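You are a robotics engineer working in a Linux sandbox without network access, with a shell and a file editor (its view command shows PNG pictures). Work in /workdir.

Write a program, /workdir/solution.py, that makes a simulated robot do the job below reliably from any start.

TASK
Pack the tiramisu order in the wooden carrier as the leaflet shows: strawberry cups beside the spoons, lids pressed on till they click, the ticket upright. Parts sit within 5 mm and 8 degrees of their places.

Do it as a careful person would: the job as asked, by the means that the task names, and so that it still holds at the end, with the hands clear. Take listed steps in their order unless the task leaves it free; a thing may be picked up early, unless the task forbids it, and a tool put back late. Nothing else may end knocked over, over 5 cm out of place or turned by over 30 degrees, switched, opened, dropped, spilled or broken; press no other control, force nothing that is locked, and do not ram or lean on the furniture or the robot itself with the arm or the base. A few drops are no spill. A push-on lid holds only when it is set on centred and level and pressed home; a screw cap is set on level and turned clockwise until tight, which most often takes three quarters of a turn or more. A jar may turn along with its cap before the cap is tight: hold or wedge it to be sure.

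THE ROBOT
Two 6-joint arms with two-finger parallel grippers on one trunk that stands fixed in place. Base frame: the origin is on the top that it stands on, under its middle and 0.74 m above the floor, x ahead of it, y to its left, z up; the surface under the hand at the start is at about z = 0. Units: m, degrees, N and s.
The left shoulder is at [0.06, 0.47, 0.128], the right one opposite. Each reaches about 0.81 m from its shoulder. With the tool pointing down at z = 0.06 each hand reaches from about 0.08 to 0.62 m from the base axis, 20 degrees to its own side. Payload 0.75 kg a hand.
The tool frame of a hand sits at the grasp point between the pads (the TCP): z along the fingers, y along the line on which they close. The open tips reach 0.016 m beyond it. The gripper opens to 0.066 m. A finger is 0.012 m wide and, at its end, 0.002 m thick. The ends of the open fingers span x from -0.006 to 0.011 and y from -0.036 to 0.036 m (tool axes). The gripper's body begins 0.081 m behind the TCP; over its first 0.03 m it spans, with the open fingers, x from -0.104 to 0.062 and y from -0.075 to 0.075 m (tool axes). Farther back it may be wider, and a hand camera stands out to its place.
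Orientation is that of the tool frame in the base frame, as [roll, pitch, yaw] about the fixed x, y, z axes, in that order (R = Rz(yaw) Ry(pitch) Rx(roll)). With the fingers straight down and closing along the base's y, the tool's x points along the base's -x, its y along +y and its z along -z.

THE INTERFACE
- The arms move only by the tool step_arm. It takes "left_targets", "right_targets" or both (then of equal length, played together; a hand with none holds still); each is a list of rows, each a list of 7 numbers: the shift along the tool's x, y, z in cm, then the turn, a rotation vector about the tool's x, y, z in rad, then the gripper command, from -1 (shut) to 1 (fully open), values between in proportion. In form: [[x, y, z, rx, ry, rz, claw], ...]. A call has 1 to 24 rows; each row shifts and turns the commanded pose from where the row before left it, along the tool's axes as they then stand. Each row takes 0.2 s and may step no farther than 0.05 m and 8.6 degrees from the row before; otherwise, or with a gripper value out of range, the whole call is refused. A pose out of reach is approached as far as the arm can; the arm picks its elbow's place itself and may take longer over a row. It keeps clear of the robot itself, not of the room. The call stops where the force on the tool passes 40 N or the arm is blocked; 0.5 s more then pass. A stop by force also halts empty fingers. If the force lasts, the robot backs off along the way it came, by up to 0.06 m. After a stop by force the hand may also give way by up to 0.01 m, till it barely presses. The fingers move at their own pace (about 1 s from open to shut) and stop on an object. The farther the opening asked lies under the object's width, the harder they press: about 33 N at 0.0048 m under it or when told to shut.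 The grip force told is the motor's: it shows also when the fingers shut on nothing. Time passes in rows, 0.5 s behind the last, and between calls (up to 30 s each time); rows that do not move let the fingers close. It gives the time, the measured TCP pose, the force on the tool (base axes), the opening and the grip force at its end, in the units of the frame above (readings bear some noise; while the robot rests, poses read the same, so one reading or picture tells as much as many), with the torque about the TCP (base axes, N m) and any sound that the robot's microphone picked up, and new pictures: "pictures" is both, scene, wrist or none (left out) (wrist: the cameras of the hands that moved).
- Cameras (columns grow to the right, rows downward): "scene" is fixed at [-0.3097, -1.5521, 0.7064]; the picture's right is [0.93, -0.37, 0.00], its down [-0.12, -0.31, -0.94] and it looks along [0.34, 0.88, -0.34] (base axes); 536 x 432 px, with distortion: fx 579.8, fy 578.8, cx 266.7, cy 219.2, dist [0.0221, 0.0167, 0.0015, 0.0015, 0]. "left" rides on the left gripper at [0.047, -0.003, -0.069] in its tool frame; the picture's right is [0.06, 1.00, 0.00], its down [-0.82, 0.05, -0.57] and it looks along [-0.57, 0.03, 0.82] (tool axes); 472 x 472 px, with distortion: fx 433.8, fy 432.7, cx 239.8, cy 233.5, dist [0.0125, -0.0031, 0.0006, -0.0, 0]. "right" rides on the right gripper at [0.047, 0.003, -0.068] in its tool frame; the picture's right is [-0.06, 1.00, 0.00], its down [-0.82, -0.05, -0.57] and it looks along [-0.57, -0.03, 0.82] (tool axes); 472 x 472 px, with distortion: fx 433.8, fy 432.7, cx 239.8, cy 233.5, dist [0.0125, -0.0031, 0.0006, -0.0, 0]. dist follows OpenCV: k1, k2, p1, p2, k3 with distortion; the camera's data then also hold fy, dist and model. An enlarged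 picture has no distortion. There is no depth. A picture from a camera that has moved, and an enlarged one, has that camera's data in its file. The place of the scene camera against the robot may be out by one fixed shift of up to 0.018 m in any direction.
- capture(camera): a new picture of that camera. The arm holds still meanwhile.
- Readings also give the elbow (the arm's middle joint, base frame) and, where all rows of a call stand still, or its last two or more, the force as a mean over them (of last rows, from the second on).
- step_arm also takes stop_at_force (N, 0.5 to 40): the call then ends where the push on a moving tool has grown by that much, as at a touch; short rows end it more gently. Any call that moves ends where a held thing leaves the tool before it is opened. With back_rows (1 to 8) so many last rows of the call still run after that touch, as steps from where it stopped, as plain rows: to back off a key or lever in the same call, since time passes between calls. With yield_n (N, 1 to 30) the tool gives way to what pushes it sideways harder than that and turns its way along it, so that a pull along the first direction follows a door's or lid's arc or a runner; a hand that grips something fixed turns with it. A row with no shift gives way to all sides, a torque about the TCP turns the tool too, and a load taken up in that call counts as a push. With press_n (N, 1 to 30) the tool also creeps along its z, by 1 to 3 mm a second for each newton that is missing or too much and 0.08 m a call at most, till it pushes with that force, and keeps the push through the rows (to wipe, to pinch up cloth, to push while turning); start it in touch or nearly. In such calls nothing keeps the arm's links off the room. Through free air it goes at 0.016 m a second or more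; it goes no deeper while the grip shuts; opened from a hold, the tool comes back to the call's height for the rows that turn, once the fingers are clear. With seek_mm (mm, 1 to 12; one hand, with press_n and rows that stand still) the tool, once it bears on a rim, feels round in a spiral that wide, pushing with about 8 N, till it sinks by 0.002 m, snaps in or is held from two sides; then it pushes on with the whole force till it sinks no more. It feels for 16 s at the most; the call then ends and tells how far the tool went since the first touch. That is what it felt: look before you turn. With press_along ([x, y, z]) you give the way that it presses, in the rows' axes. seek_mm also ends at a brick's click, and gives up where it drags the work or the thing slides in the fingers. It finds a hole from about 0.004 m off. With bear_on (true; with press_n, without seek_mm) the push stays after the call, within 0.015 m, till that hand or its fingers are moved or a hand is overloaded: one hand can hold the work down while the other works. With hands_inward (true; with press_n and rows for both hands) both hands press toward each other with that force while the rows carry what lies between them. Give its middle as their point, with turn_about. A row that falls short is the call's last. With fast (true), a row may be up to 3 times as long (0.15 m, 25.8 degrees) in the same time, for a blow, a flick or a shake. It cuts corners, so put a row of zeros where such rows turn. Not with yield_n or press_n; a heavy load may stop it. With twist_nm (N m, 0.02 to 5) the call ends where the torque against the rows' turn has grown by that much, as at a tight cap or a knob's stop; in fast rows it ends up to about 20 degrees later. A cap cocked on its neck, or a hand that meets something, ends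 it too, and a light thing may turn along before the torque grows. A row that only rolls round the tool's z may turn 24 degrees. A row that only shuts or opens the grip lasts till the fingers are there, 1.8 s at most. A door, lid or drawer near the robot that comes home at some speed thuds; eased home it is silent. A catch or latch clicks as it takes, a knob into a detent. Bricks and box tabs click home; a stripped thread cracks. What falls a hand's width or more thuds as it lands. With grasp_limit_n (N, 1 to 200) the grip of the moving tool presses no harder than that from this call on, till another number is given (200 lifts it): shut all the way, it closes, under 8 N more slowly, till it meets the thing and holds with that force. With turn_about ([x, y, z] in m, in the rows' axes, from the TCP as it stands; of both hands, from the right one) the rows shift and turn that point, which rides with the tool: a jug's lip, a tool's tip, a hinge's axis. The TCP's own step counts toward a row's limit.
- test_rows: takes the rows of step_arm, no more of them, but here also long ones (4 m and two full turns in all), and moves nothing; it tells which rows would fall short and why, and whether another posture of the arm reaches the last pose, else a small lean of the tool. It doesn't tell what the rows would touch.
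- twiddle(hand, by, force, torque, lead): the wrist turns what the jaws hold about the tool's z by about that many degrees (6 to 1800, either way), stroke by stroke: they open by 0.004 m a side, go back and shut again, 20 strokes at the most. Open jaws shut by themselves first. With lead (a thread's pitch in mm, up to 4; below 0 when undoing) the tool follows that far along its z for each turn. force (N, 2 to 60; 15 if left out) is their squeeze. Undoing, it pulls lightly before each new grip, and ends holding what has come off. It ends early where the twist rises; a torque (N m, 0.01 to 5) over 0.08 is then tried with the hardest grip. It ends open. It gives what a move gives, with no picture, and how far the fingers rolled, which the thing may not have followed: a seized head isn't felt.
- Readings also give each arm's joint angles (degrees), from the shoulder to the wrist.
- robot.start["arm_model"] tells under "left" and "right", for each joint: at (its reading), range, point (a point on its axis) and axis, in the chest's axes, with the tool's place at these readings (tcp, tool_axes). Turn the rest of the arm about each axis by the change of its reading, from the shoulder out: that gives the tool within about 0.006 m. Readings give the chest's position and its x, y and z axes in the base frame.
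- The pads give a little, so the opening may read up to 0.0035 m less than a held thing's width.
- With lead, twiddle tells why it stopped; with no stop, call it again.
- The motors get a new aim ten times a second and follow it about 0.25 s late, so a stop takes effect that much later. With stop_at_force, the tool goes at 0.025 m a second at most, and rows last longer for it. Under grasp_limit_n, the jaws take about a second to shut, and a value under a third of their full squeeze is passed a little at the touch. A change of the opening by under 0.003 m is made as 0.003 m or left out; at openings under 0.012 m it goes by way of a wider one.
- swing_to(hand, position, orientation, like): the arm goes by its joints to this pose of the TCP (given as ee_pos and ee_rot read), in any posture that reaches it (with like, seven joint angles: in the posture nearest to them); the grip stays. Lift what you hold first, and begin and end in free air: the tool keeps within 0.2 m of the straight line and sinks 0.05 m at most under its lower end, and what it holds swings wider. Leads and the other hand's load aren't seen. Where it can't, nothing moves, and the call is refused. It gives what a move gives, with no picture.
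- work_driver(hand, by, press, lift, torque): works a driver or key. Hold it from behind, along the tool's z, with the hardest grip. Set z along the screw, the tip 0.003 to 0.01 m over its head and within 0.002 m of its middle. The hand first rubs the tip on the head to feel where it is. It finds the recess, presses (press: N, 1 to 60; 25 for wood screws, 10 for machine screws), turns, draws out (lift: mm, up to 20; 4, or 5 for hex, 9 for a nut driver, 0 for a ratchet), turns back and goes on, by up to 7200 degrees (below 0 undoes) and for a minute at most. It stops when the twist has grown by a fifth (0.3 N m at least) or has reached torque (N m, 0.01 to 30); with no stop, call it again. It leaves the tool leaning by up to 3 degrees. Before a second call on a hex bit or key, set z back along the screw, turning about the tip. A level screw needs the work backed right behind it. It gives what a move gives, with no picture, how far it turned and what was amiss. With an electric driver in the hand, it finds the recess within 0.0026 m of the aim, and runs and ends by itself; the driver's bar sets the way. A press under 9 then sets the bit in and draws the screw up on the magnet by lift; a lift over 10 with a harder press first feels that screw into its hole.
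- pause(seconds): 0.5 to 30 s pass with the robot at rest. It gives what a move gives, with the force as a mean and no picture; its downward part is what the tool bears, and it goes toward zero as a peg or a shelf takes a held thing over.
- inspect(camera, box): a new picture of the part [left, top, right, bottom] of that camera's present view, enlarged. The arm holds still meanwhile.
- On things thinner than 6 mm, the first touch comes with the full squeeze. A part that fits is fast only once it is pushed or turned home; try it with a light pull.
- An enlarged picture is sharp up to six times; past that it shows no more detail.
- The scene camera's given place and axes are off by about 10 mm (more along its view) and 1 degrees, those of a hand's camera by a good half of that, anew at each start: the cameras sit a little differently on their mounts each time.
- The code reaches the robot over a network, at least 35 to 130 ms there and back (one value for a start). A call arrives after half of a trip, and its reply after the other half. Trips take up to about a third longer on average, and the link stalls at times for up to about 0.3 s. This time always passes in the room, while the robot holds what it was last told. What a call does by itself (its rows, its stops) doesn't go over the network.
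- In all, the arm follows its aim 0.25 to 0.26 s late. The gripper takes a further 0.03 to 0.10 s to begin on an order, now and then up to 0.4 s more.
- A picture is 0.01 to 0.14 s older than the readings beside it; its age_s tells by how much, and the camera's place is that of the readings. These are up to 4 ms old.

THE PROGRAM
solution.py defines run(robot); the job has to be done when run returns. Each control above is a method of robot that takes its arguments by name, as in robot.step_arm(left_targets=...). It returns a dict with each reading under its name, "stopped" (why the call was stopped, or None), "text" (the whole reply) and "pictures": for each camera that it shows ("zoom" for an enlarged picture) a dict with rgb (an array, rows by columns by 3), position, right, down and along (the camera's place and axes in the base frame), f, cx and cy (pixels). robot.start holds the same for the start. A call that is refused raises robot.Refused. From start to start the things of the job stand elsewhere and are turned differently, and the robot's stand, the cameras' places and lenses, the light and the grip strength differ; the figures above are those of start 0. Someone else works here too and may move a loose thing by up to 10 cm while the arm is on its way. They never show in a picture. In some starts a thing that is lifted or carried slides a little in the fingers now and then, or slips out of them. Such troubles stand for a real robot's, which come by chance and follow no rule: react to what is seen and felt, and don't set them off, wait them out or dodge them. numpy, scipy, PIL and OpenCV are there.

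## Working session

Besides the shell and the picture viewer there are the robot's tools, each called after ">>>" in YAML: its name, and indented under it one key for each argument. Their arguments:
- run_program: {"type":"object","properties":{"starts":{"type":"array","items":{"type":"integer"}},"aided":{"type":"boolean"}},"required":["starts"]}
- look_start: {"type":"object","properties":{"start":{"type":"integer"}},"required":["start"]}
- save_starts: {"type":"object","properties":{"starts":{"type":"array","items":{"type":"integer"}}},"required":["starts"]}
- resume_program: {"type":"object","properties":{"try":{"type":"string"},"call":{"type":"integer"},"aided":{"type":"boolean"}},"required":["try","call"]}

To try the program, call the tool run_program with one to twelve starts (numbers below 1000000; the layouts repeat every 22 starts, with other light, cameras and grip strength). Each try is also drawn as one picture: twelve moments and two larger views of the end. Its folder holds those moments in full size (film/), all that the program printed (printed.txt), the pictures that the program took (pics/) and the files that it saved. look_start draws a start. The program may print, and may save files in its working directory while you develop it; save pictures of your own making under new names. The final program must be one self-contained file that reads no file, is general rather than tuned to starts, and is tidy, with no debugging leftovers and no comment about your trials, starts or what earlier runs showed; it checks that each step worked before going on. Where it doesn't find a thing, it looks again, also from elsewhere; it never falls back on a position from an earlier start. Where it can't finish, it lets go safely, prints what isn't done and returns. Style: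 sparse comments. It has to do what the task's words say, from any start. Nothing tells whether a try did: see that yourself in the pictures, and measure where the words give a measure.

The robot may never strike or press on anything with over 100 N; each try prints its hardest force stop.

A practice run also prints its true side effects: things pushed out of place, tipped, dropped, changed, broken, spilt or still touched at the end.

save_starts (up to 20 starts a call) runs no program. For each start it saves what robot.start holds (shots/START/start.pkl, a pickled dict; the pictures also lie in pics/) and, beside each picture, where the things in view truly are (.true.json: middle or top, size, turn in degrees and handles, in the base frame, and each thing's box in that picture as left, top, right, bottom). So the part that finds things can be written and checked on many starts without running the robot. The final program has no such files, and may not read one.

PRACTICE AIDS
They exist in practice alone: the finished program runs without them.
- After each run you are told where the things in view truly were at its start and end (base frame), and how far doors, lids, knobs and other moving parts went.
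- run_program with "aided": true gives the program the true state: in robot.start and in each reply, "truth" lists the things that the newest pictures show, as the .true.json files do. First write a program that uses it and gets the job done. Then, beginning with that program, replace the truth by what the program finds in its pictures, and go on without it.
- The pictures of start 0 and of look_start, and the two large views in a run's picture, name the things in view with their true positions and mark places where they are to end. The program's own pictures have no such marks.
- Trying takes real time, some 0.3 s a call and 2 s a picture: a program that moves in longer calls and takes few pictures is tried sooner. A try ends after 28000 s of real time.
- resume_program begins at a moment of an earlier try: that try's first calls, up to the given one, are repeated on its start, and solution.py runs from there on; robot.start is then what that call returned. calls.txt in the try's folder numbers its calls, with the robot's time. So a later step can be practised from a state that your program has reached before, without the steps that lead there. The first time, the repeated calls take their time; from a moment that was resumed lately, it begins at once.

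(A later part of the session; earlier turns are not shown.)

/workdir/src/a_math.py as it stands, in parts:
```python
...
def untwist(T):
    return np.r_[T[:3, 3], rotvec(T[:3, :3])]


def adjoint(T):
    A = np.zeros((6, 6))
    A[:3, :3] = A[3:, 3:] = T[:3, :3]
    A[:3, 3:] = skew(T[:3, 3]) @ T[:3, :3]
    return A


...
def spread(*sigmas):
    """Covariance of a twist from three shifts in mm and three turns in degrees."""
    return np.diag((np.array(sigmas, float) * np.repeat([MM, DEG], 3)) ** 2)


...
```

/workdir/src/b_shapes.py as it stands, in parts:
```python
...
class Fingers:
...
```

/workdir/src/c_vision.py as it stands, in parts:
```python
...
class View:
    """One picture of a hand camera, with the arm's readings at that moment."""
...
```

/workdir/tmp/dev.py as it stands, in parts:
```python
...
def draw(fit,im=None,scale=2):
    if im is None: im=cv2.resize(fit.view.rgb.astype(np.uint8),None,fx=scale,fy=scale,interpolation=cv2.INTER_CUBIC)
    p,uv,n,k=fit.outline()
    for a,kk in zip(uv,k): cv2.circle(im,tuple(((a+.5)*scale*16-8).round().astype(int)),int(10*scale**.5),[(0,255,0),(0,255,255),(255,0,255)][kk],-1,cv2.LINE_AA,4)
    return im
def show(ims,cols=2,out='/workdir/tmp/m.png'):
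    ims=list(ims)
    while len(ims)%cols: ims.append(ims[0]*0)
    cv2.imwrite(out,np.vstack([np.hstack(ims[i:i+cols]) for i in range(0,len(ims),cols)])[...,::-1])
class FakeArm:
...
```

```bash
cd /workdir; cat src/a_math.py src/b_shapes.py
```

```text
"""Packs the tiramisu order: ice pack, pot holder, cups, lids, spoons, ticket.

Known shapes are fitted to the hand cameras' pictures; the same fits calibrate the arms.
"""
import itertools

import cv2
import numpy as np
from scipy.spatial.transform import Rotation

MM = 1e-3
DEG = np.pi / 180
UP = np.array([0.0, 0.0, 1.0])
HANDS = ("left", "right")


class Trouble(Exception):
    """A step can't be done."""


# ---------------------------------------------------------------- geometry

def skew(v):
    return np.array([[0, -v[2], v[1]], [v[2], 0, -v[0]], [-v[1], v[0], 0]])


def rot(v):
    angle = np.linalg.norm(v)
    if angle < 1e-12:
        return np.eye(3)
    k = skew(np.asarray(v) / angle)
    return np.eye(3) + np.sin(angle) * k + (1 - np.cos(angle)) * k @ k


def rotvec(R):
    return Rotation.from_matrix(R).as_rotvec()


def pose(p=(0, 0, 0), R=None):
    T = np.eye(4)
    T[:3, 3] = p
    if R is not None:
        T[:3, :3] = R
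    return T


def inv(T):
    return pose(-T[:3, :3].T @ T[:3, 3], T[:3, :3].T)


def flat(x, y, yaw=0.0, z=0.0):
    return pose((x, y, z), rot(UP * yaw))


def yaw_of(T):
    return np.arctan2(T[1, 0], T[0, 0])


def twist(x):
    return pose(x[:3], rot(x[3:]))


def untwist(T):
    return np.r_[T[:3, 3], rotvec(T[:3, :3])]


def adjoint(T):
    A = np.zeros((6, 6))
    A[:3, :3] = A[3:, 3:] = T[:3, :3]
    A[:3, 3:] = skew(T[:3, 3]) @ T[:3, :3]
    return A


def carry(T, points):
    return np.asarray(points) @ T[:3, :3].T + T[:3, 3]


def shifted(T, by):
    return pose(by) @ T


def raised(T, height):
    return shifted(T, UP * height)


def unit(v):
    return v / np.maximum(np.linalg.norm(v, axis=-1, keepdims=True), 1e-12)


def spread(*sigmas):
    """Covariance of a twist from three shifts in mm and three turns in degrees."""
    return np.diag((np.array(sigmas, float) * np.repeat([MM, DEG], 3)) ** 2)


def wrap(angle):
    return (angle + np.pi) % (2 * np.pi) - np.pi


# ---------------------------------------------------------------- shapes

RIM, SLOT, CREASE = 0, 1, 2
FINE = 3


def box(x0, x1, y0, y1, z0, z1):
    return np.array([[x0, y0, z0], [x1, y1, z1]]) * MM


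def crosses(solid, eye, points, margin=0.0, beyond=False):
    """Which sight lines from the eye to the points pass through a box."""
    ray = points - eye
    ray = np.where(np.abs(ray) < 1e-9, 1e-9, ray)
    t = (np.array([solid[0] - margin, solid[1] + margin])[:, None] - eye) / ray
    enter, leave = t.min(0).max(1), t.max(0).min(1)
    return (enter < leave) & (leave > 0) & (beyond | (enter < 1))


def circle(radius, z, count, centre=(0, 0)):
    angle = np.arange(count) * 2 * np.pi / count
    radial = np.c_[np.cos(angle), np.sin(angle), np.zeros(count)]
    return np.r_[centre, z] + radius * radial, radial, np.cross(UP, radial)


class Blocks:
    """A thing made of boxes, with slots and round holes in their tops."""

    def __init__(self, tint, solids, slots=(), holes=(), pitch=4 * MM):
        self.tint, self.solids, self.rows = tint, solids, []
        for solid in solids:
            for axis, side in itertools.product(range(3), (0, 1)):
                self.add_face(solid, axis, side, pitch, CREASE, 1)
        for slot in slots:
            self.add_face(slot, 2, 1, pitch / 2, SLOT, -1)
        for x, y, radius, z0, z1 in holes:
            top, radial, along = circle(radius, z1, 36, (x, y))
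            self.add(top, along, -radial, UP, RIM)
            self.add(top - UP * (z1 - z0), along, -UP, -radial, RIM)
        self.points, self.along, self.out, self.face, self.kind = map(np.concatenate, zip(*self.rows))

    def add(self, points, along, out, face, kind):
        vectors = [np.broadcast_to(v, points.shape) for v in (along, out, face)]
        self.rows.append((points, *vectors, np.full(len(points), kind)))

    def add_face(self, solid, axis, side, pitch, kind, sense):
        axes = np.eye(3)
        face = axes[axis] * (2 * side - 1)
        for across, end in itertools.product(set(range(3)) - {axis}, (0, 1)):
            run = 3 - axis - across
            length = solid[1, run] - solid[0, run]
            count = max(1, int(length / pitch))
            points = np.zeros((count, 3))
            points[:, axis], points[:, across] = solid[side, axis], solid[end, across]
            points[:, run] = solid[0, run] + (np.arange(count) + 0.5) / count * length
            out = axes[across] * (2 * end - 1) * sense
            if kind != SLOT:
                points = points[~self.holds(points + (out - face) * 0.3 * MM)
                                & ~self.holds(points + (face - out) * 0.3 * MM)]
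            self.add(points, axes[run], out, face, kind)

    def holds(self, points):
        return np.any([((points > s[0]) & (points < s[1])).all(1) for s in self.solids], axis=0)

    def hides(self, eye, points, margin):
        return np.any([crosses(s, eye, points, margin) for s in self.solids], axis=0)

    def edges(self, eye):
        sight = unit(eye - self.points)
        brink = (sight * self.out).sum(1) < 0.02
        keep = ((sight * self.face).sum(1) > 0.02) & ~self.hides(eye, self.points, -0.2 * MM)
        outside = self.points + (self.out + self.face) * MM
        backed = np.any([crosses(s, eye, outside, beyond=True) for s in self.solids], axis=0)
        kind = np.where((self.kind == CREASE) & brink & ~backed, RIM, self.kind)
        keep &= np.where(kind == CREASE, self.face[:, 2] > 0.5, brink | (kind == SLOT))
        return self.points[keep], self.along[keep], self.out[keep], kind[keep]


def finger(width, side):
    """Corners of a finger as its camera sees it: tip first, in the tool's frame."""
    corners = np.array([[7.6, 1.5, 0], [7.6, 0, 0], [-2.4, 0, 0], [15.3, 19.7, -40], [-22.2, 5.5, -55],
                        [19, 25, -55], [19, 5.5, -55]]) * MM
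    return (corners + [0, width / 2, TIP]) * [1, side, 1]


class Fingers:
    tint = "dark"

    def __init__(self, width):
        rows = []
        for side in (-1, 1):
            c = finger(width, side)
            for a, b, count, out in ((0, 3, 30, (1, side, 1)), (0, 1, 1, (1, 0, 1)),
                                     (1, 2, 8, (0, -side, 1)), (2, 4, 30, (-1, -side, 0))):
                share = (np.arange(count)[:, None] + 0.7) / (count + 0.4)
                points = c[a] + (c[b] - c[a]) * share
                rows.append((points, np.tile(unit(c[b] - c[a]), (count, 1)), np.tile(out, (count, 1))))
        self.points, self.along, self.out = map(np.concatenate, zip(*rows))

    def edges(self, eye):
        return self.points, self.along, self.out, np.full(len(self.points), RIM)


TIP = 20.6 * MM
SLOTS = (-0.06, -0.02, 0.02, 0.06)


def make_carrier(a=100, b=95, w=6, H=40, sx=120, sy=80, tx=40, ty=109, s0=107.8, s1=112.2, sl=9.8,
                 t0=100.3, t1=103.7, tl=31.5, fz=6, lx=86.5, lz=31, ry=21, rz=13, ex=78.5, p1=20, p2=60):
    solids = [box(-a, a, -b, b, 0, fz), box(a, sx, -sy, sy, 0, H), box(-tx, tx, b, ty, 0, H)]
    for s in (-1, 1):
        span = lambda u, v: sorted((s * u, s * v))
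        solids += [box(*span(a - w, a), -b, b, 0, H), box(-a, a, *span(b - w, b), 0, H),
                   box(*span(lx, a - w), w - b, b - w, fz, lz), box(-60, 60, *span(ry - 1.5, ry + 1.5), fz, rz),
                   box(*span(ex - 1.5, ex + 1.5), -14, 14, fz, rz)]
    slots = [box(s0, s1, y - sl, y + sl, 0, H) for y in (-p2, -p1, p1, p2)] + [box(-tl, tl, t0, t1, 0, H)]
    return Blocks("wood", solids, slots)
```

```bash
cd /workdir; cat src/c_vision.py; cat tmp/dev.py tmp/t1.py tmp/base.py tmp/kin.py
```

```text
# ---------------------------------------------------------------- pictures

# hue (degrees) and least saturation in the plane of log(R/G), log(G/B)
TINTS = {"wood": (10, 30, 0.24), "card": (29, 50, 0.3), "timber": (8, 50, 0.24),
         "yellow": (-8, 15, 0.65), "blue": (-150, -85, 0.4), "red": (70, 115, 0.9),
         "cocoa": (33, 62, 0.55)}


def ramp(x, at, width):
    return np.clip((x - at) / width + 0.5, 0, 1)


class View:
    """One picture of a hand camera, with the arm's readings at that moment."""

    def __init__(self, picture, arm):
        self.arm, self.q, self.width = arm, arm.q.copy(), arm.width
        self.rgb = cv2.GaussianBlur(picture["rgb"].astype(np.float32), (0, 0), 0.7)
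        self.size = np.array(self.rgb.shape[1::-1])
        self.f = np.array([picture["f"], picture.get("fy", picture["f"])])
        self.c = np.array([picture["cx"], picture["cy"]])
        self.dist = np.array(picture.get("dist", np.zeros(5)), float)
        self.maps = {}
        self.cover(arm.mount)
        logs = np.log(cv2.GaussianBlur(self.rgb, (0, 0), 0.8) + 3)
        chroma = logs[..., :2] - logs[..., 1:]
        self.level = logs.mean(2)
        self.grey = arm.grey
        for radius in (0.25, 0.12, 0.06):
            dull = self.free & (np.abs(chroma - self.grey).max(2) < radius) & (self.level > 3.6)
            if dull.mean() > 0.05:
                self.grey = np.median(chroma[dull], axis=0)
        a, b = np.moveaxis(chroma - self.grey, 2, 0)
        self.hue, self.saturation = np.arctan2(a, b) / DEG, np.hypot(a, b)

    def cover(self, mount):
        """Marks the pixels that no finger hides."""
        hidden = np.zeros(self.rgb.shape[:2], np.uint8)
        for side in (-1, 1):
            corners = self.project(carry(inv(mount), finger(self.width, side)), lens=False)
            cv2.fillConvexPoly(hidden, cv2.convexHull(corners.round().astype(np.int32)), 1)
        self.free = cv2.dilate(hidden, np.ones((9, 9), np.uint8)) == 0
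        self.free[:2] = self.free[-2:] = self.free[:, :3] = self.free[:, -2:] = False

    def project(self, points, lens=True):
        xy = points[:, :2] / np.maximum(points[:, 2:], 0.005)
        if lens:
            k1, k2, p1, p2 = self.dist[:4]
            x, y = np.clip(xy, -1, 1).T
            r2 = x * x + y * y
            bend = k1 * r2 + k2 * r2 * r2
            xy = xy + np.c_[x * bend + 2 * p1 * x * y + p2 * (r2 + 2 * x * x),
                            y * bend + 2 * p2 * x * y + p1 * (r2 + 2 * y * y)]
        return xy * self.f + self.c

    def shows(self, uv):
        inside = ((uv >= 0) & (uv <= self.size - 1)).all(1)
        u, v = np.clip(uv, 0, self.size - 1).round().astype(int).T
        return inside & self.free[v, u]

    def map(self, tint):
        """How much each pixel looks like that material, 0 to 1."""
        if tint not in self.maps:
            if tint == "white":
                table = np.percentile(self.level[self.free], 25)
                m = ramp(self.level, table + 0.3, 0.25) * ramp(-self.saturation, -0.22, 0.1)
            elif tint == "dark":
                m = ramp(-self.level, -4.1, 1.2)
            elif tint == "dessert":
                m = np.maximum(self.map("red"), self.map("cocoa"))
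            else:
                low, high, least = TINTS[tint]
                m = (ramp(self.hue, low, 4) * ramp(-self.hue, -high, 4)
                     * ramp(self.saturation, least, least * 0.8))
            self.maps[tint] = m.astype(np.float32)
        return self.maps[tint]


def sample(image, uv):
    uv = uv.astype(np.float32)
    return cv2.remap(image, uv[..., 0], uv[..., 1], cv2.INTER_LINEAR, borderMode=cv2.BORDER_REPLICATE)


def profiles(image, uv, normal, steps):
    along = np.c_[-normal[:, 1], normal[:, 0]]
    line = uv[:, None] + steps[None, :, None] * normal[:, None]
    return sum(sample(image, line + k * along[:, None]) for k in (-1.5, 0, 1.5)) / 3


def peak(score, steps):
    rows = np.arange(len(score))
    best = score.argmax(1)
    at = np.clip(best, 1, score.shape[1] - 2)
    left, top, right = score[rows, at - 1], score[rows, at], score[rows, at + 1]
    nudge = np.clip(0.5 * (left - right) / np.minimum(left - 2 * top + right, -1e-6), -1, 1)
    return steps[at] + nudge * (steps[1] - steps[0]), np.where(best == at, top, 0)


def find_edges(view, tint, uv, normal, kind, reach):
    """Offset of the edge along each normal, and how far to trust it."""
    offset, weight = np.zeros(len(uv)), np.zeros(len(uv))
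    if reach > FINE:
        steps = np.arange(-reach - 4, reach + 4.5)
        near = 1 - 0.3 * (steps[4:-4] / reach) ** 2
        for which, image, gain in ((RIM, view.map(tint), 1.0), (SLOT, view.level, 1.5)):
            rows = kind == which
            if rows.any():
                line = profiles(image, uv[rows], normal[rows], steps)
                fall = sum(line[:, 4 - k:-4 - k] - line[:, 4 + k:len(steps) - 4 + k] for k in (1, 2, 3, 4))
                offset[rows], strength = peak(fall * gain / 4 * near, steps[4:-4])
                weight[rows] = ramp(strength, 0.4, 0.4)
    else:
        steps = np.arange(-reach - 1.5, reach + 1.6, 0.5)
        line = profiles(view.rgb, uv, normal, steps)
        change = line[:, :-4] - line[:, 4:]
        grey = change.mean(2)
        score = np.sqrt(grey ** 2 + 2 * ((change - grey[..., None]) ** 2).mean(2))
        score = np.where((kind == SLOT)[:, None], grey, score)
        offset, strength = peak(score, steps[2:-2])
        weight = ramp(strength, 8, 10) * np.where(kind == CREASE, 0.3, 1)
    return offset, weight * view.shows(uv + normal * offset[:, None])


class Fit:
    """A shape's pose in the camera's frame, from its edges and a guess with covariance."""

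    def __init__(self, view, shape, guess, cov, reach=12, behind=()):
        self.view, self.shape, self.behind = view, shape, behind
        self.guess, self.prior, self.M = guess, np.linalg.inv(cov), guess
        self.info, self.support, self.count = np.zeros((6, 6)), 0.0, 0
        if reach > 12:
            self.slide(reach)
        for step in (12, 8, 5, 5, FINE, 2, 2):
            if step <= max(reach, FINE):
                points, uv, normal, kind = self.outline()
                if len(points) < 8:
                    return
                offset, weight = find_edges(view, shape.tint, uv, normal, kind, step)
                self.solve(points, uv + normal * offset[:, None], normal, weight, max(0.7, step / 3))
        sure = kind != CREASE
        miss = np.abs(((view.project(carry(self.M, points)) - uv) * normal).sum(1) - offset)
        good = (weight > 0.25) & (miss < 1.3) & sure
        inner = sample(view.map(shape.tint), (uv - 3 * normal)[None])[0]
        self.count = int((good & ((inner > 0.3) | (kind != RIM))).sum())
        self.support = self.count / max(sure.sum(), 8)

    def outline(self):
        eye = inv(self.M)[:3, 3]
        points, along, out, kind = self.shape.edges(eye)
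        here = carry(self.M, points)
        uv = self.view.project(here)
        tangent = unit(self.view.project(carry(self.M, points + along * 1e-4)) - uv)
        normal = np.c_[-tangent[:, 1], tangent[:, 0]]
        outward = self.view.project(carry(self.M, points + out * 1e-4)) - uv
        normal *= np.where((normal * outward).sum(1) < 0, -1, 1)[:, None]
        keep = (here[:, 2] > 0.02) & (self.view.shows(uv) | (self.shape.tint == "dark"))
        for other, M in self.behind:
            back = inv(M)
            keep &= ~other.hides(back[:3, 3], carry(back, here), 2 * MM)
        return points[keep], uv[keep], normal[keep], kind[keep]

    def slide(self, reach):
        """Shifts the whole outline to where the colours suit it best."""
        points, uv, normal, kind = self.outline()
        rim = kind == RIM
        if rim.sum() < 8:
            return
        points, uv, normal = points[rim], uv[rim], normal[rim]
        image = cv2.blur(np.where(self.view.free, self.view.map(self.shape.tint), np.nan), (1, 1))
        grid = np.arange(-reach, reach + 1, 3.0)
        shifts = np.stack(np.meshgrid(grid, grid), -1).reshape(-1, 1, 2)
        score = sum(np.nan_to_num(sample(image, uv + shifts - k * normal)
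                                  - sample(image, uv + shifts + k * normal)).mean(1) for k in (3, 8))
        best = shifts[np.argmax(score - 0.15 * (shifts[:, 0] ** 2).sum(1) / reach ** 2), 0]
        self.solve(points, uv + best, normal, np.full(len(uv), 0.3), 30)

    def solve(self, points, target, normal, weight, scale):
        for _ in range(4):
            here = carry(self.M, points)
            miss = ((self.view.project(here) - target) * normal).sum(1)
            slope = normal * self.view.f / here[:, 2:]
            slope = np.c_[slope, -(slope * here[:, :2]).sum(1) / here[:, 2]] @ self.M[:3, :3]
            J = np.c_[slope, np.cross(points, slope)]
            # neighbouring samples share their errors
            w = weight / (1 + (miss / scale) ** 2) ** 2 / (4 * min(scale, 2) ** 2)
            self.info = J.T @ (J * w[:, None])
            pull = J.T @ (w * miss) + self.prior @ untwist(inv(self.guess) @ self.M)
            self.M = self.M @ twist(-np.linalg.solve(self.info + self.prior, pull))

    @property
    def cov(self):
        return np.linalg.inv(self.info + self.prior)

import sys,pickle,glob,json,os
G=globals()
for f in sorted(glob.glob('/workdir/src/*.py')): exec(compile(open(f).read(),f,'exec'),G)
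np.set_printoptions(suppress=True,precision=2,linewidth=200)
U=np.repeat([1000,1/DEG],3)
def camT(p): return pose(p['position'],Rotation.from_matrix(np.array([p['right'],p['down'],p['along']]).T).as_matrix())
def readT(r,h): return pose(r[h+'_ee_pos'],Rotation.from_euler('xyz',r[h+'_ee_rot'],degrees=True).as_matrix())
def draw(fit,im=None,scale=2):
    if im is None: im=cv2.resize(fit.view.rgb.astype(np.uint8),None,fx=scale,fy=scale,interpolation=cv2.INTER_CUBIC)
    p,uv,n,k=fit.outline()
    for a,kk in zip(uv,k): cv2.circle(im,tuple(((a+.5)*scale*16-8).round().astype(int)),int(10*scale**.5),[(0,255,0),(0,255,255),(255,0,255)][kk],-1,cv2.LINE_AA,4)
    return im
def show(ims,cols=2,out='/workdir/tmp/m.png'):
    ims=list(ims)
    while len(ims)%cols: ims.append(ims[0]*0)
    cv2.imwrite(out,np.vstack([np.hstack(ims[i:i+cols]) for i in range(0,len(ims),cols)])[...,::-1])
class FakeArm:
    def __init__(s,r,h):
        s.h=h; s.mount=inv(readT(r,h))@camT(r['pictures'][h]); s.grey=np.zeros(2); s.take(r)
    def take(s,r):
        h=s.h
        if h+'_ee_pos' in r: s.q=np.radians(np.array(r[h+'_joint angles'])[[0,1,3,4,5,6]]); s.width=r[h+'_width']; s.read=readT(r,h)
def logviews(run,zoom=False):
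    L=pickle.load(open(glob.glob(f'/workdir/runs/{run}*/log.pkl')[0],'rb')); A={h:FakeArm(L[0][2],h) for h in HANDS}; out=[]
    for h in HANDS:
        v=View(L[0][2]['pictures'][h],A[h]); v.free[:]=True; X=A[h].mount
        f=Fit(v,Fingers(v.width),inv(X),adjoint(X)@spread(3,3,7,.4,.4,.4)@adjoint(X).T,60); A[h].nominal=X; A[h].mount=inv(f.M); A[h].ff=f; A[h].grey=View(L[0][2]['pictures'][h],A[h]).grey
    for i,(n,k,r) in enumerate(L):
        for h in HANDS:
            A[h].take(r)
            p=r.get('pictures',{}).get(h)
            if zoom and n=='inspect' and k['camera']==h: p=r['pictures']['zoom']
            if p is not None:
                v=View(p,A[h]); v.read=A[h].read; v.h=h; v.i=i; v.zoom=n=='inspect'; out.append(v)
    return L,A,out
exec(open('/workdir/tmp/dev.py').read())
import time
L,A,V=logviews('008')
for h in HANDS: print(untwist(inv(A[h].nominal)@A[h].mount)*U,A[h].ff.support,A[h].grey)
C=make_carrier(); W=flat(.36,.068,-175*DEG)@pose((-.01,-.007,0)); ims=[]; out=[]
for v in V[2:]:
    t=time.time(); M=inv(v.read@v.arm.mount)@W; B=adjoint(inv(M))
    f=Fit(v,C,M,B@spread(15,15,15,3,3,3)@B.T,50)
    print(v.h,'%.2f %d'%(f.support,f.count),untwist(inv(v.read)@W@inv(f.M)@inv(v.arm.mount))*U,np.sqrt(np.diag(f.cov))*U,v.grey,'%.2f'%(time.time()-t)); ims.append(draw(f,scale=1))
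show(ims[::4],4)
import numpy as np, pickle
from scipy.spatial.transform import Rotation as Rot
LOG=[]
def T_of(p,R):
    T=np.eye(4);T[:3,:3]=R;T[:3,3]=p;return T
def reading(r,h): return T_of(r[h+'_ee_pos'],Rot.from_euler('xyz',r[h+'_ee_rot'],degrees=True).as_matrix())
def down(yaw=0,tilt=0):
    return (Rot.from_euler('z',yaw,degrees=True)*Rot.from_euler('y',180-tilt,degrees=True)).as_matrix()
def rows_between(A,B,g,step=0.04,ang=7.5,n=None):
    d=B[:3,3]-A[:3,3]; rv=Rot.from_matrix(A[:3,:3].T@B[:3,:3]).as_rotvec()
    n=n or max(1,int(np.ceil(max(np.linalg.norm(d)/step,np.degrees(np.linalg.norm(rv))/ang))))
    out=[]
    for i in range(n):
        R=A[:3,:3]@Rot.from_rotvec(rv*i/n).as_matrix()
        out.append([*map(float,R.T@d/n*100),*map(float,rv/n),g])
    return out
class Rb:
    def __init__(s,robot):
        s.r=robot; s.last=robot.start; s.cmd={h:reading(robot.start,h) for h in('left','right')}; s.g={'left':1,'right':1}
        LOG.append(('start',{},robot.start))
    def call(s,name,**k):
        r=getattr(s.r,name)(**k); LOG.append((name,k,r))
        if 'left_ee_pos' in r: s.last=r
        return r
    def go(s,h,T,g=None,step=0.04,**k):
        if g is not None: s.g[h]=g
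        rows=rows_between(s.cmd[h],T,s.g[h],step)
        for i in range(0,len(rows),24):
            r=s.call('step_arm',**{h+'_targets':rows[i:i+24]},**(k if i+24>=len(rows) else {}))
        s.cmd[h]=T.copy()
        M=reading(r,h)
        print(h,'t',r['t'],'cmd',T[:3,3].round(4),'err mm',((M[:3,3]-T[:3,3])*1000).round(1),'deg',np.degrees(Rot.from_matrix(M[:3,:3]@T[:3,:3].T).as_rotvec()).round(1),'F',r[h+'_wrist_force'],'w',r[h+'_width'],r['stopped'])
        return r
    def save(s): pickle.dump(LOG,open('log.pkl','wb'))
import numpy as np
from scipy.spatial.transform import Rotation as Rot
def rotm(v):
    a=np.linalg.norm(v)
    if a<1e-12: return np.eye(3)
    x,y,z=v/a; K=np.array([[0,-z,y],[z,0,-x],[-y,x,0]])
    return np.eye(3)+np.sin(a)*K+(1-np.cos(a))*K@K
class Kin:
    def __init__(s,start,h):
        m=start['arm_model'][h]; idx=[0,1,3,4,5,6]
        c=np.array(start['chest position'])
        s.q0=np.radians(np.array(m['at'])[idx]); s.p=np.array(m['point'])[idx]+[0,0,0.128]; s.a=np.array(m['axis'])[idx]
        s.a/=np.linalg.norm(s.a,axis=1)[:,None]
        s.lim=np.radians(np.array(m['range'])[idx])
        s.T0=np.eye(4); s.T0[:3,3]=np.array(m['tcp'])+[0,0,0.128]; s.T0[:3,:3]=Rot.from_matrix(np.array(m['tool_axes']).T).as_matrix()
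    def fk(s,q,jac=False):
        T=np.eye(4); P=[];A=[]
        for i in range(6):
            P.append(T[:3,:3]@s.p[i]+T[:3,3]); A.append(T[:3,:3]@s.a[i])
            R=rotm(s.a[i]*(q[i]-s.q0[i])); M=np.eye(4); M[:3,:3]=R; M[:3,3]=s.p[i]-R@s.p[i]; T=T@M
        T=T@s.T0
        if not jac: return T
        P=np.array(P);A=np.array(A)
        return T,np.vstack([np.cross(A,T[:3,3]-P).T,A.T])
    def ik(s,T,q):
        q=q.copy()
        for _ in range(30):
            F,J=s.fk(q,True)
            e=np.r_[T[:3,3]-F[:3,3],Rot.from_matrix(T[:3,:3]@F[:3,:3].T).as_rotvec()]
            if np.abs(e).max()<1e-6: break
            d=np.linalg.solve(J.T@J+1e-6*np.eye(6),J.T@e); q+=d*min(1,0.3/np.abs(d).max())
        return q
def jq(r,h): return np.radians(np.array(r[h+'_joint angles'])[[0,1,3,4,5,6]])
```

View /workdir/start0/pics/000_scene.png

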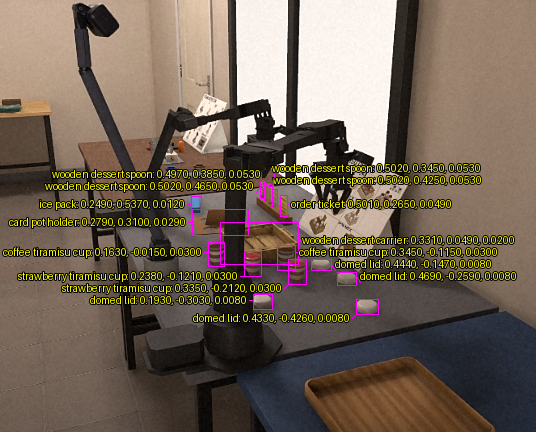

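```bash
cd /workdir; python3 tmp/sheet.py 4 400 tmp/big{0,3,6,7,8,10,11,13,14,15,16,17}.png; cat tmp/sheet.py; python3 -c "
import json
d=json.load(open('shots/0/pics/000_scene.true.json'))
print(json.dumps(d)[:3000])"
```

```text
import sys,glob
from PIL import Image,ImageDraw
def sheet(files,out='tmp/m.png',cols=4,size=472):
    rows=(len(files)+cols-1)//cols
    W=Image.new('RGB',(size*cols,size*rows))
    for i,f in enumerate(files):
        im=Image.open(f).convert('RGB'); im.thumbnail((size,size)); ImageDraw.Draw(im).text((3,3),f.split('/')[-1],fill=(0,255,0))
        W.paste(im,(size*(i%cols),size*(i//cols)))
    W.save(out)
if __name__=='__main__':
    sheet(sys.argv[3:],cols=int(sys.argv[1]),size=int(sys.argv[2]))
{"time_s": 0.0, "things": [{"name": "wooden dessert carrier", "centre": [0.331, 0.049, 0.02], "size": [0.22, 0.204, 0.04], "yaw": -90.0, "tilt": 0, "foot_top_z": [0.0, 0.04], "box": [220, 222, 298, 264]}, {"name": "ice pack", "centre": [0.249, 0.537, 0.012], "size": [0.15, 0.036, 0.024], "yaw": -105.0, "tilt": 0, "foot_top_z": [0.0, 0.024], "box": [191, 196, 201, 213]}, {"name": "card pot holder", "centre": [0.279, 0.31, 0.029], "size": [0.185, 0.175, 0.058], "yaw": 170.0, "tilt": 0, "foot_top_z": [0.0, 0.058], "box": [192, 209, 248, 235]}, {"name": "coffee tiramisu cup", "centre": [0.163, -0.015, 0.03], "size": [0.051, 0.051, 0.06], "yaw": 14.0, "tilt": 0, "foot_top_z": [0.0, 0.06], "box": [208, 242, 224, 266]}, {"name": "strawberry tiramisu cup", "centre": [0.238, -0.121, 0.03], "size": [0.051, 0.051, 0.06], "yaw": 66.0, "tilt": 0, "foot_top_z": [0.0, 0.06], "box": [244, 251, 261, 276]}, {"name": "coffee tiramisu cup", "centre": [0.345, -0.115, 0.03], "size": [0.051, 0.051, 0.06], "yaw": -39.0, "tilt": 0, "foot_top_z": [0.0, 0.06], "box": [277, 245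, 295, 270]}, {"name": "strawberry tiramisu cup", "centre": [0.335, -0.212, 0.03], "size": [0.051, 0.051, 0.06], "yaw": -148.0, "tilt": 0, "foot_top_z": [0.0, 0.06], "box": [288, 259, 306, 284]}, {"name": "wooden dessert spoon", "centre": [0.502, 0.465, 0.053], "size": [0.002, 0.017, 0.094], "yaw": -90.0, "tilt": 3, "foot_top_z": [0.006, 0.1], "box": [260, 181, 265, 198]}, {"name": "wooden dessert spoon", "centre": [0.502, 0.425, 0.053], "size": [0.002, 0.017, 0.094], "yaw": -90.0, "tilt": 3, "foot_top_z": [0.006, 0.1], "box": [264, 183, 269, 201]}, {"name": "wooden dessert spoon", "centre": [0.497, 0.385, 0.053], "size": [0.002, 0.017, 0.094], "yaw": -90.0, "tilt": 3, "foot_top_z": [0.006, 0.1], "box": [267, 186, 272, 205]}, {"name": "wooden dessert spoon", "centre": [0.502, 0.345, 0.053], "size": [0.002, 0.017, 0.094], "yaw": -90.0, "tilt": 3, "foot_top_z": [0.006, 0.1], "box": [272, 189, 277, 207]}, {"name": "order ticket", "centre": [0.501, 0.265, 0.049], "size": [0.06, 0.002, 0.085], "yaw": -90.0, "tilt": 2, "foot_top_z": [0.006, 0.091], "box": [280, 195, 287, 216]}, {"name": "domed lid", "centre": [0.193, -0.303, 0.008], "size": [0.056, 0.056, 0.016], "yaw": 133.0, "tilt": 0, "foot_top_z": [0.0, 0.017], "box": [253, 294, 272, 309]}, {"name": "domed lid", "centre": [0.433, -0.426, 0.008], "size": [0.056, 0.056, 0.016], "yaw": -30.0, "tilt": 0, "foot_top_z": [0.0, 0.017], "box": [356, 299, 378, 314]}, {"name": "domed lid", "centre": [0.444, -0.147, 0.008], "size": [0.056, 0.056, 0.016], "yaw": -82.0, "tilt": 0, "foot_top_z": [0.0, 0.017], "box": [311, 259, 331, 270]}, {"name": "domed lid", "centre": [0.469, -0.259, 0.008], "size": [0.056, 0.056, 0.016], "yaw": -108.0, "tilt": 0, "foot_top_z": [0.0, 0.017], "box": [337, 272, 356, 285]}]}
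```

View /workdir/tmp/m.png

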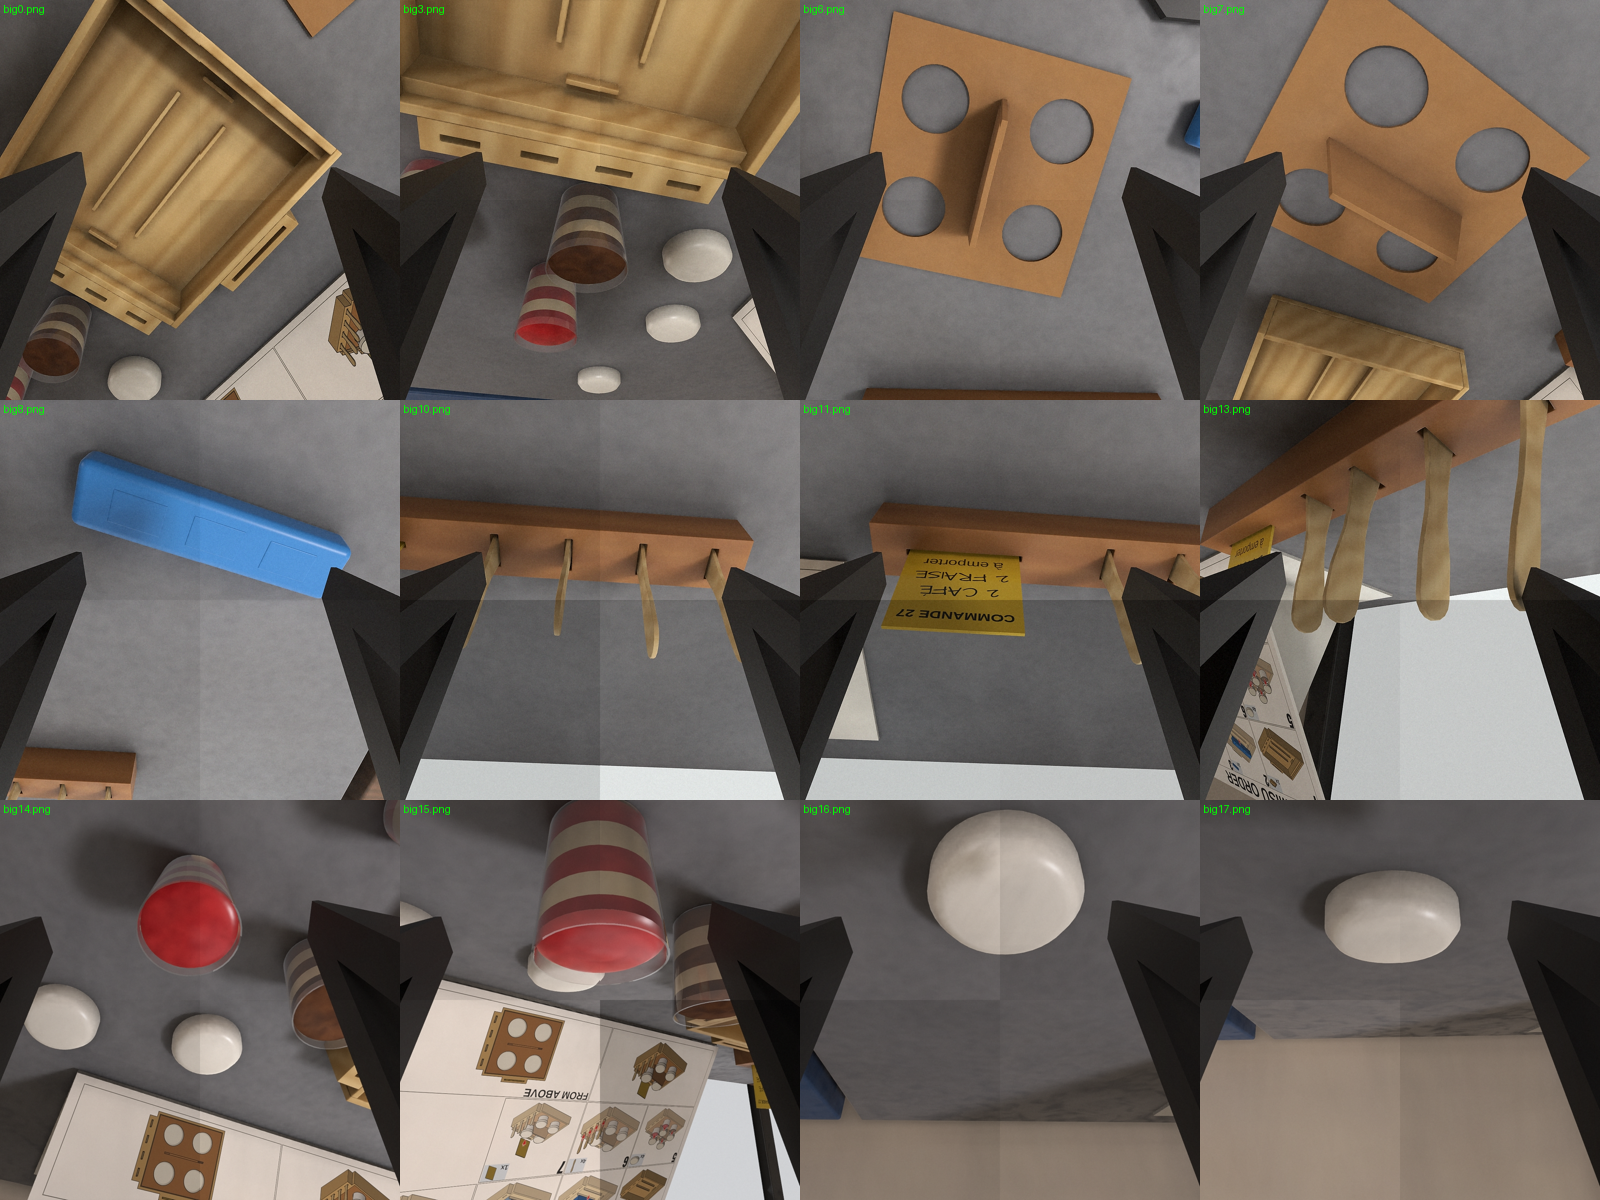

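```bash
cd /workdir; python3 -c "
import pickle,numpy as np
np.set_printoptions(suppress=True,precision=4,linewidth=200)
for S in (0,7,13):
    s=pickle.load(open(f'shots/{S}/start.pkl','rb'))
    print(s['chest position'],s['chest axes'],s['left_joint angles'],s['right_joint angles'])
print([k for k in s])
for h in ('left','right'):
    for k,v in s['arm_model'][h].items(): print(h,k,np.array(v).round(4).tolist())
print({k:v for k,v in s['pictures']['left'].items() if k!='rgb'})
"; cat runs/008_start1/solution.py 2>/dev/null | tail -40 || tail -40 solution.py; ls runs/008_start1 | head
```

```text
[-0.0001, -0.0, 0.128] [[1.0, 0.0004, 0.0], [-0.0004, 1.0, 0.0], [0.0, 0.0, 1.0]] [53.4, 27.0, 0.0, 47.7, 0.0, 106.0, 53.3] [28.7, 3.8, 0.0, 82.6, -0.1, 94.2, 28.6]
[-0.0001, 0.0001, 0.1279] [[1.0, 0.0004, 0.0], [-0.0004, 1.0, 0.0], [0.0, 0.0, 1.0]] [53.3, 24.2, 0.0, 57.9, -0.1, 98.7, 53.2] [40.9, 8.4, 0.0, 81.0, 0.0, 91.3, 40.6]
[0.0002, 0.0, 0.128] [[1.0, 0.0004, 0.0], [-0.0004, 1.0, 0.0], [0.0, 0.0, 1.0]] [53.1, 23.3, 0.0, 59.2, 0.0, 98.3, 53.0] [41.3, 10.4, 0.0, 78.2, 0.1, 92.1, 41.1]
['stopped', 'text', 't', 'left_ee_pos', 'left_ee_rot', 'left_wrist_force', 'left_moment', 'left_width', 'left_finger_force', 'left_joint angles', 'left_elbow', 'right_ee_pos', 'right_ee_rot', 'right_wrist_force', 'right_moment', 'right_width', 'right_finger_force', 'right_joint angles', 'right_elbow', 'chest position', 'chest axes', 'pictures', 'arm_model']
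left at [53.06, 23.34, 0.0, 59.2, 0.02, 98.31, 53.0]
left range [[-175.0, 175.0], [-104.0, 70.0], [0.0, 0.0], [2.0, 178.0], [-175.0, 175.0], [-105.0, 126.0], [-175.0, 175.0]]
left point [[0.06, 0.47, -0.048], [0.06, 0.47, 0.0], [0.06, 0.47, 0.0], [0.1643, 0.3313, 0.2519], [0.2835, 0.1728, 0.2779], [0.3431, 0.0936, 0.2908], [0.3421, 0.0948, 0.1861]]
left axis [[0.0, 0.0, -1.0], [0.7993, 0.601, 0.0], [0.0, 0.0, 0.0], [0.7993, 0.601, 0.0], [-0.5959, 0.7925, -0.1298], [0.7993, 0.6009, -0.0003], [0.0092, -0.0117, 0.9999]]
        if not jac: return T
        P=np.array(P);A=np.array(A)
        return T,np.vstack([np.cross(A,T[:3,3]-P).T,A.T])
    def ik(s,T,q):
        q=q.copy()
        for _ in range(30):
            F,J=s.fk(q,True)
            e=np.r_[T[:3,3]-F[:3,3],Rot.from_matrix(T[:3,:3]@F[:3,:3].T).as_rotvec()]
            if np.abs(e).max()<1e-6: break
            d=np.linalg.solve(J.T@J+1e-6*np.eye(6),J.T@e); q+=d*min(1,0.3/np.abs(d).max())
        return q
def jq(r,h): return np.radians(np.array(r[h+'_joint angles'])[[0,1,3,4,5,6]])
def run(robot):
    b=Rb(robot)
    rng=np.random.default_rng(0)
    def shot(h,p,yaw,tilt,n=0):
        r=b.go(h,T_of(p,down(yaw,tilt)))
        for i in range(n): b.call('pause',seconds=0.5)
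        b.call('pause',seconds=0.5)
        b.call('capture',camera=h)
    def zoom(p,half):
        c=robot.start['pictures']['scene']; d=np.array(p)-c['position']
        u=c['cx']+c['f']*d@c['right']/(d@c['along']); v=c['cy']+c['f']*d@c['down']/(d@c['along']); s=c['f']*half/(d@c['along'])
        b.call('inspect',camera='scene',box=[int(max(0,u-s)),int(max(0,v-s)),int(min(535,u+s)),int(min(431,v+s))])
    try:
        b.go('left',T_of([0.3,0.3,0.25],down(0,0)))
        c=robot.start['pictures']['scene']['position']; p=[0.36,-0.33,0.12]
        az=np.degrees(np.arctan2(p[1]-c[1],p[0]-c[0]))
        for yaw,g in((az-90,1),(az,1),(az,-1),(az-90,-1),(az-45,1)):
            b.go('right',T_of(p,down(yaw,0)),g=g); b.call('pause',seconds=1); zoom(np.array(p)+[0,0,0.08],0.14); zoom(np.array(p)+[0,0,0.03],0.06)
        b.go('right',T_of([0.25,-0.3,0.25],down(0,0)),g=1)
        for h,sy in(('left',1),('right',-1)):
            for i in range(24):
                yaw=-sy*55+rng.uniform(-60,60); tilt=rng.uniform(-12,25); z=rng.uniform(0.13,0.24)
                R=down(yaw,tilt); look=R@np.array([-.35,0,.94]); p=np.array([0.36,0.07,0.03])-look*(z-0.03)/-look[2]*0.8+np.r_[rng.uniform(-.03,.03,2),0]; p[2]=z
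                w=p-R[:,2]*0.2-[0.06,0.47*sy,0.128]
                if np.linalg.norm(w)>0.585: p[:2]-=w[:2]/np.linalg.norm(w[:2])*(np.linalg.norm(w)-0.585)*1.1
                shot(h,p,yaw,tilt,12 if i%8==1 else 0)
            b.go(h,T_of([0.3,0.3*sy,0.25],down(0,0)))
    finally: b.save()
calls.txt
film
film.png
log.pkl
pics
printed.txt
solution.pyTraceback (most recent call last):
  File "<string>", line 9, in <module>
    for k,v in s['arm_model'][h].items(): print(h,k,np.array(v).round(4).tolist())
                                                    ~~~~~~~~~~~~~~~~~^^^
numpy._core._exceptions._UFuncOutputCastingError: Cannot cast ufunc 'multiply' output from dtype('float64') to dtype('bool') with casting rule 'same_kind'
```

```bash
cd /workdir; sed -i 's/for step in (12, 8, 5, 5, FINE, 2, 2):/for step in (24, 18, 12, 12, 8, 5, 5, FINE, 2, 2):/' src/c_vision.py; python3 tmp/t1.py | cut -c1-130
```

```text
[-1.21  3.2  -2.5  -0.25  0.31 -0.15] 0.6956521739130435 [0.06 0.05]
[ -6.98   1.37 -10.26   0.12   0.01  -0.38] 0.7463768115942029 [0.04 0.03]
left 1.00 183 [ 0.35 -2.72 -3.39  0.3  -0.76 -3.22] [0.09 0.09 0.2  0.15 0.13 0.09] [0.04 0.01] 0.14
left 1.00 141 [ 2.71 -2.86 -3.71  0.55 -0.39 -3.09] [0.27 0.09 0.24 0.2  0.19 0.1 ] [0.06 0.05] 0.15
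left 1.00 243 [ 0.83 -2.83 -3.49  0.69 -0.55 -2.97] [0.1  0.09 0.21 0.19 0.16 0.06] [0.06 0.05] 0.16
left 1.00 213 [-1.27  0.08 -4.34 -0.56 -0.9  -3.25] [0.1  0.2  0.18 0.12 0.19 0.13] [0.04 0.  ] 0.16
left 1.00 195 [-1.93  0.75 -3.9  -0.34 -0.8  -2.86] [0.1  0.15 0.28 0.23 0.26 0.12] [ 0.03 -0.  ] 0.16
left 0.97 284 [-1.33 -1.6  -4.8  -0.46 -0.96 -3.26] [0.09 0.2  0.21 0.11 0.17 0.12] [0.06 0.05] 0.17
left 1.00 92 [ 0.81 -2.58 -2.91  0.35 -0.96 -3.16] [0.47 0.15 0.43 0.26 0.39 0.22] [0.06 0.05] 0.16
left 1.00 209 [-1.67 -1.87 -4.23 -0.29 -1.   -3.17] [0.09 0.15 0.2  0.18 0.27 0.12] [0.04 0.01] 0.16
left 0.99 207 [-0.44 -3.4  -3.44  0.15 -0.86 -3.08] [0.11 0.14 0.35 0.27 0.23 0.12] [0.05 0.02] 0.15
left 0.94 136 [ 1.82 -2.82 -3.61  0.66 -0.39 -3.07] [0.15 0.09 0.21 0.2  0.13 0.08] [0.06 0.05] 0.16
left 1.00 252 [ 1.12 -3.11 -3.28  0.62 -0.55 -3.02] [0.13 0.1  0.23 0.22 0.15 0.08] [0.06 0.05] 0.15
left 1.00 212 [-1.99 -0.11 -3.89 -0.3  -0.91 -3.01] [0.12 0.14 0.24 0.22 0.29 0.15] [0.04 0.  ] 0.15
left 1.00 124 [-1.39 -2.56 -3.79 -0.18 -0.71 -3.23] [0.2  0.2  0.54 0.37 0.27 0.16] [0.04 0.01] 0.14
left 1.00 216 [ 0.54 -3.27 -3.52  0.44 -0.84 -2.98] [0.12 0.1  0.26 0.32 0.24 0.11] [0.05 0.02] 0.16
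left 1.00 172 [ 0.58 -3.22 -4.21  0.13 -0.69 -3.34] [0.25 0.17 0.27 0.13 0.2  0.13] [0.06 0.05] 0.16
left 1.00 251 [-1.06 -3.42 -4.28 -0.27 -0.97 -3.24] [0.1  0.15 0.21 0.17 0.25 0.13] [0.05 0.02] 0.17
left 0.99 131 [ 1.07 -3.27 -3.66  0.45 -0.65 -3.21] [0.26 0.11 0.28 0.25 0.27 0.17] [0.06 0.05] 0.16
left 1.00 263 [ 1.45 -4.07 -4.02  0.44 -0.43 -3.04] [0.18 0.16 0.29 0.16 0.11 0.09] [0.06 0.05] 0.16
left 0.94 68 [ 0.03  0.92  1.91  0.51 -0.32 -3.21] [1.15 0.14 0.38 0.23 0.6  0.24] [0.06 0.05] 0.14
left 1.00 168 [ 2.37 -2.49 -3.42  0.7  -0.54 -2.89] [0.18 0.1  0.27 0.33 0.29 0.11] [0.06 0.05] 0.15
left 1.00 179 [-0.79 -2.46 -3.53  0.06 -1.02 -2.93] [0.14 0.12 0.26 0.27 0.32 0.12] [0.04 0.01] 0.15
left 0.99 302 [-0.6  -3.53 -3.74  0.18 -0.85 -3.15] [0.13 0.12 0.3  0.19 0.17 0.08] [0.04 0.01] 0.16
left 1.00 256 [ 0.04 -3.14 -3.14  0.34 -0.86 -3.01] [0.09 0.11 0.28 0.24 0.2  0.08] [0.04 0.01] 0.16
left 1.00 118 [-0.01 -2.17 -4.14 -0.19 -0.93 -3.4 ] [0.78 0.45 0.71 0.31 0.27 0.28] [0.06 0.05] 0.13
right 0.87 266 [ 2.89  0.67 -7.05 -2.66  0.3   0.23] [0.14 0.15 0.28 0.16 0.14 0.08] [0.03 0.02] 0.17
right 0.94 174 [ 3.37 -0.77 -6.37 -2.11  1.17  1.48] [0.19 0.11 0.19 0.13 0.08 0.07] [0.05 0.06] 0.15
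right 1.00 278 [ 2.04  1.83 -7.63 -2.33 -1.04  0.68] [0.1  0.13 0.22 0.12 0.19 0.09] [0.02 0.  ] 0.16
right 1.00 191 [ 2.21  0.7  -7.14 -2.48 -0.02  1.43] [0.23 0.15 0.33 0.13 0.19 0.09] [0.02 0.01] 0.16
right 0.99 302 [ 2.2   1.38 -7.58 -2.49 -0.73  0.84] [0.14 0.13 0.25 0.12 0.16 0.08] [0.02 0.01] 0.16
right 1.00 349 [ 1.25  1.99 -6.   -1.27 -2.05 -0.15] [0.19 0.18 0.44 0.15 0.3  0.08] [0.03 0.01] 0.17
right 1.00 173 [ 3.46 -0.95 -6.49 -1.95  1.53  0.45] [0.17 0.1  0.27 0.22 0.19 0.09] [0.05 0.05] 0.15
right 0.97 187 [ 0.11  0.42 -9.75 -1.26 -1.63  1.87] [0.24 0.25 0.25 0.08 0.14 0.09] [0.02 0.01] 0.16
right 1.00 202 [ 2.86  1.   -6.59 -2.62 -0.02  0.48] [0.14 0.13 0.26 0.16 0.17 0.09] [0.03 0.02] 0.16
right 0.95 341 [ 2.87  0.29 -7.04 -2.6   0.41  0.07] [0.16 0.11 0.31 0.13 0.18 0.06] [0.04 0.04] 0.18
right 0.98 261 [ 2.98 -0.26 -6.98 -2.27  0.78  1.64] [0.12 0.08 0.15 0.12 0.07 0.07] [0.01 0.01] 0.15
right 1.00 201 [ 1.    1.21 -7.85 -1.34 -2.2   0.45] [0.09 0.23 0.22 0.15 0.2  0.1 ] [0.02 0.01] 0.15
right 1.00 345 [ 1.12  2.3  -6.54 -1.4  -2.12  0.41] [0.1  0.1  0.22 0.09 0.15 0.05] [0.02 0.01] 0.17
right 1.00 336 [ 3.38 -0.05 -6.87 -2.3   1.16  0.25] [0.15 0.11 0.27 0.16 0.13 0.06] [0.05 0.05] 0.17
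right 0.99 284 [ 3.08 -0.19 -7.19 -2.27  1.34  0.45] [0.12 0.11 0.19 0.14 0.08 0.06] [0.04 0.04] 0.16
right 1.00 355 [ 2.59  0.75 -5.97 -2.47 -0.91 -0.34] [0.1  0.18 0.24 0.12 0.14 0.07] [0.03 0.01] 0.17
right 0.98 343 [ 3.48  1.04 -6.69 -2.57  0.43  0.05] [0.13 0.1  0.24 0.12 0.14 0.06] [0.04 0.02] 0.19
right 1.00 83 [ 0.92 -0.43 -8.21 -1.93 -1.13  1.9 ] [0.16 0.28 0.35 0.15 0.18 0.19] [0.02 0.01] 0.15
right 1.00 145 [ 3.1   0.28 -6.56 -2.38  0.98  0.6 ] [0.21 0.08 0.27 0.15 0.19 0.09] [0.05 0.07] 0.14
right 0.99 169 [ 2.53  0.81 -7.49 -2.41  0.18  1.49] [0.33 0.12 0.29 0.15 0.17 0.08] [0.02 0.01] 0.15
right 1.00 290 [ 1.28  2.56 -5.98 -1.4  -2.12  0.31] [0.15 0.13 0.37 0.13 0.23 0.06] [0.03 0.01] 0.16
right 1.00 106 [ 1.63  1.44 -7.44 -2.26 -1.27  0.69] [0.15 0.13 0.22 0.13 0.18 0.09] [0.02 0.  ] 0.15
right 1.00 254 [ 1.5   1.59 -7.27 -1.92 -1.69  0.53] [0.09 0.1  0.15 0.08 0.15 0.07] [0.02 0.01] 0.16
right 1.00 330 [ 2.49  1.12 -6.7  -2.48 -0.92 -0.13] [0.1  0.16 0.29 0.17 0.13 0.06] [0.03 0.02] 0.16
```

```bash
cd /workdir; cat > tmp/t2.py <<'E'
exec(open('/workdir/tmp/dev.py').read())
ims=[]
for S in (0,1,2,3):
    s=pickle.load(open(f'shots/{S}/start.pkl','rb'))
    for h in HANDS:
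        A=FakeArm(s,h); v=View(s['pictures'][h],A); v.free[:]=True; X=A.mount
        f=Fit(v,Fingers(v.width),inv(X),adjoint(X)@spread(3,3,7,.4,.4,.4)@adjoint(X).T,60)
        print(S,h,X[:3,3]*1000,untwist(inv(X)@inv(f.M))*U,(inv(f.M)[:3,3]-X[:3,3])*1000,'%.2f'%f.support)
        v.rgb=np.clip((v.rgb/255)**.5*255,0,255); ims.append(draw(f,scale=1))
show(ims,4)
E
python3 tmp/t2.py
```

```text
0 left [ 47.07  -1.99 -67.8 ] [-1.99 -8.14 -2.82 -0.04  0.24 -0.36] [ 8.16 -2.48  2.36] 0.70
0 right [ 46.77   4.31 -67.81] [ 5.64  2.73  5.15 -0.37 -0.27 -0.05] [-5.52  5.32  2.65] 0.63
1 left [ 46.28  -2.76 -67.44] [-1.21  3.2  -2.5  -0.25  0.31 -0.15] [-1.25 -1.13 -3.89] 0.70
1 right [ 45.89   2.61 -67.52] [ -6.98   1.37 -10.26   0.12   0.01  -0.38] [ 5.2  -6.68 -9.17] 0.75
2 left [ 47.65  -3.35 -67.9 ] [-1.77 -3.11 -2.79 -0.16  0.43  0.08] [ 4.03 -2.02 -0.5 ] 0.78
2 right [ 47.79   2.19 -67.71] [-1.95 -6.4   5.39  0.12  0.1   0.22] [ 2.25 -1.84  8.09] 0.60
3 left [ 47.93  -2.4  -67.52] [-8.78  1.14  4.01 -0.05 -0.33  0.09] [-3.77 -8.56  2.64] 0.61
3 right [ 48.05   3.88 -67.66] [ 4.2   0.44 -4.55 -0.1  -0.51 -0.08] [ 2.01  4.32 -3.97] 0.77
```

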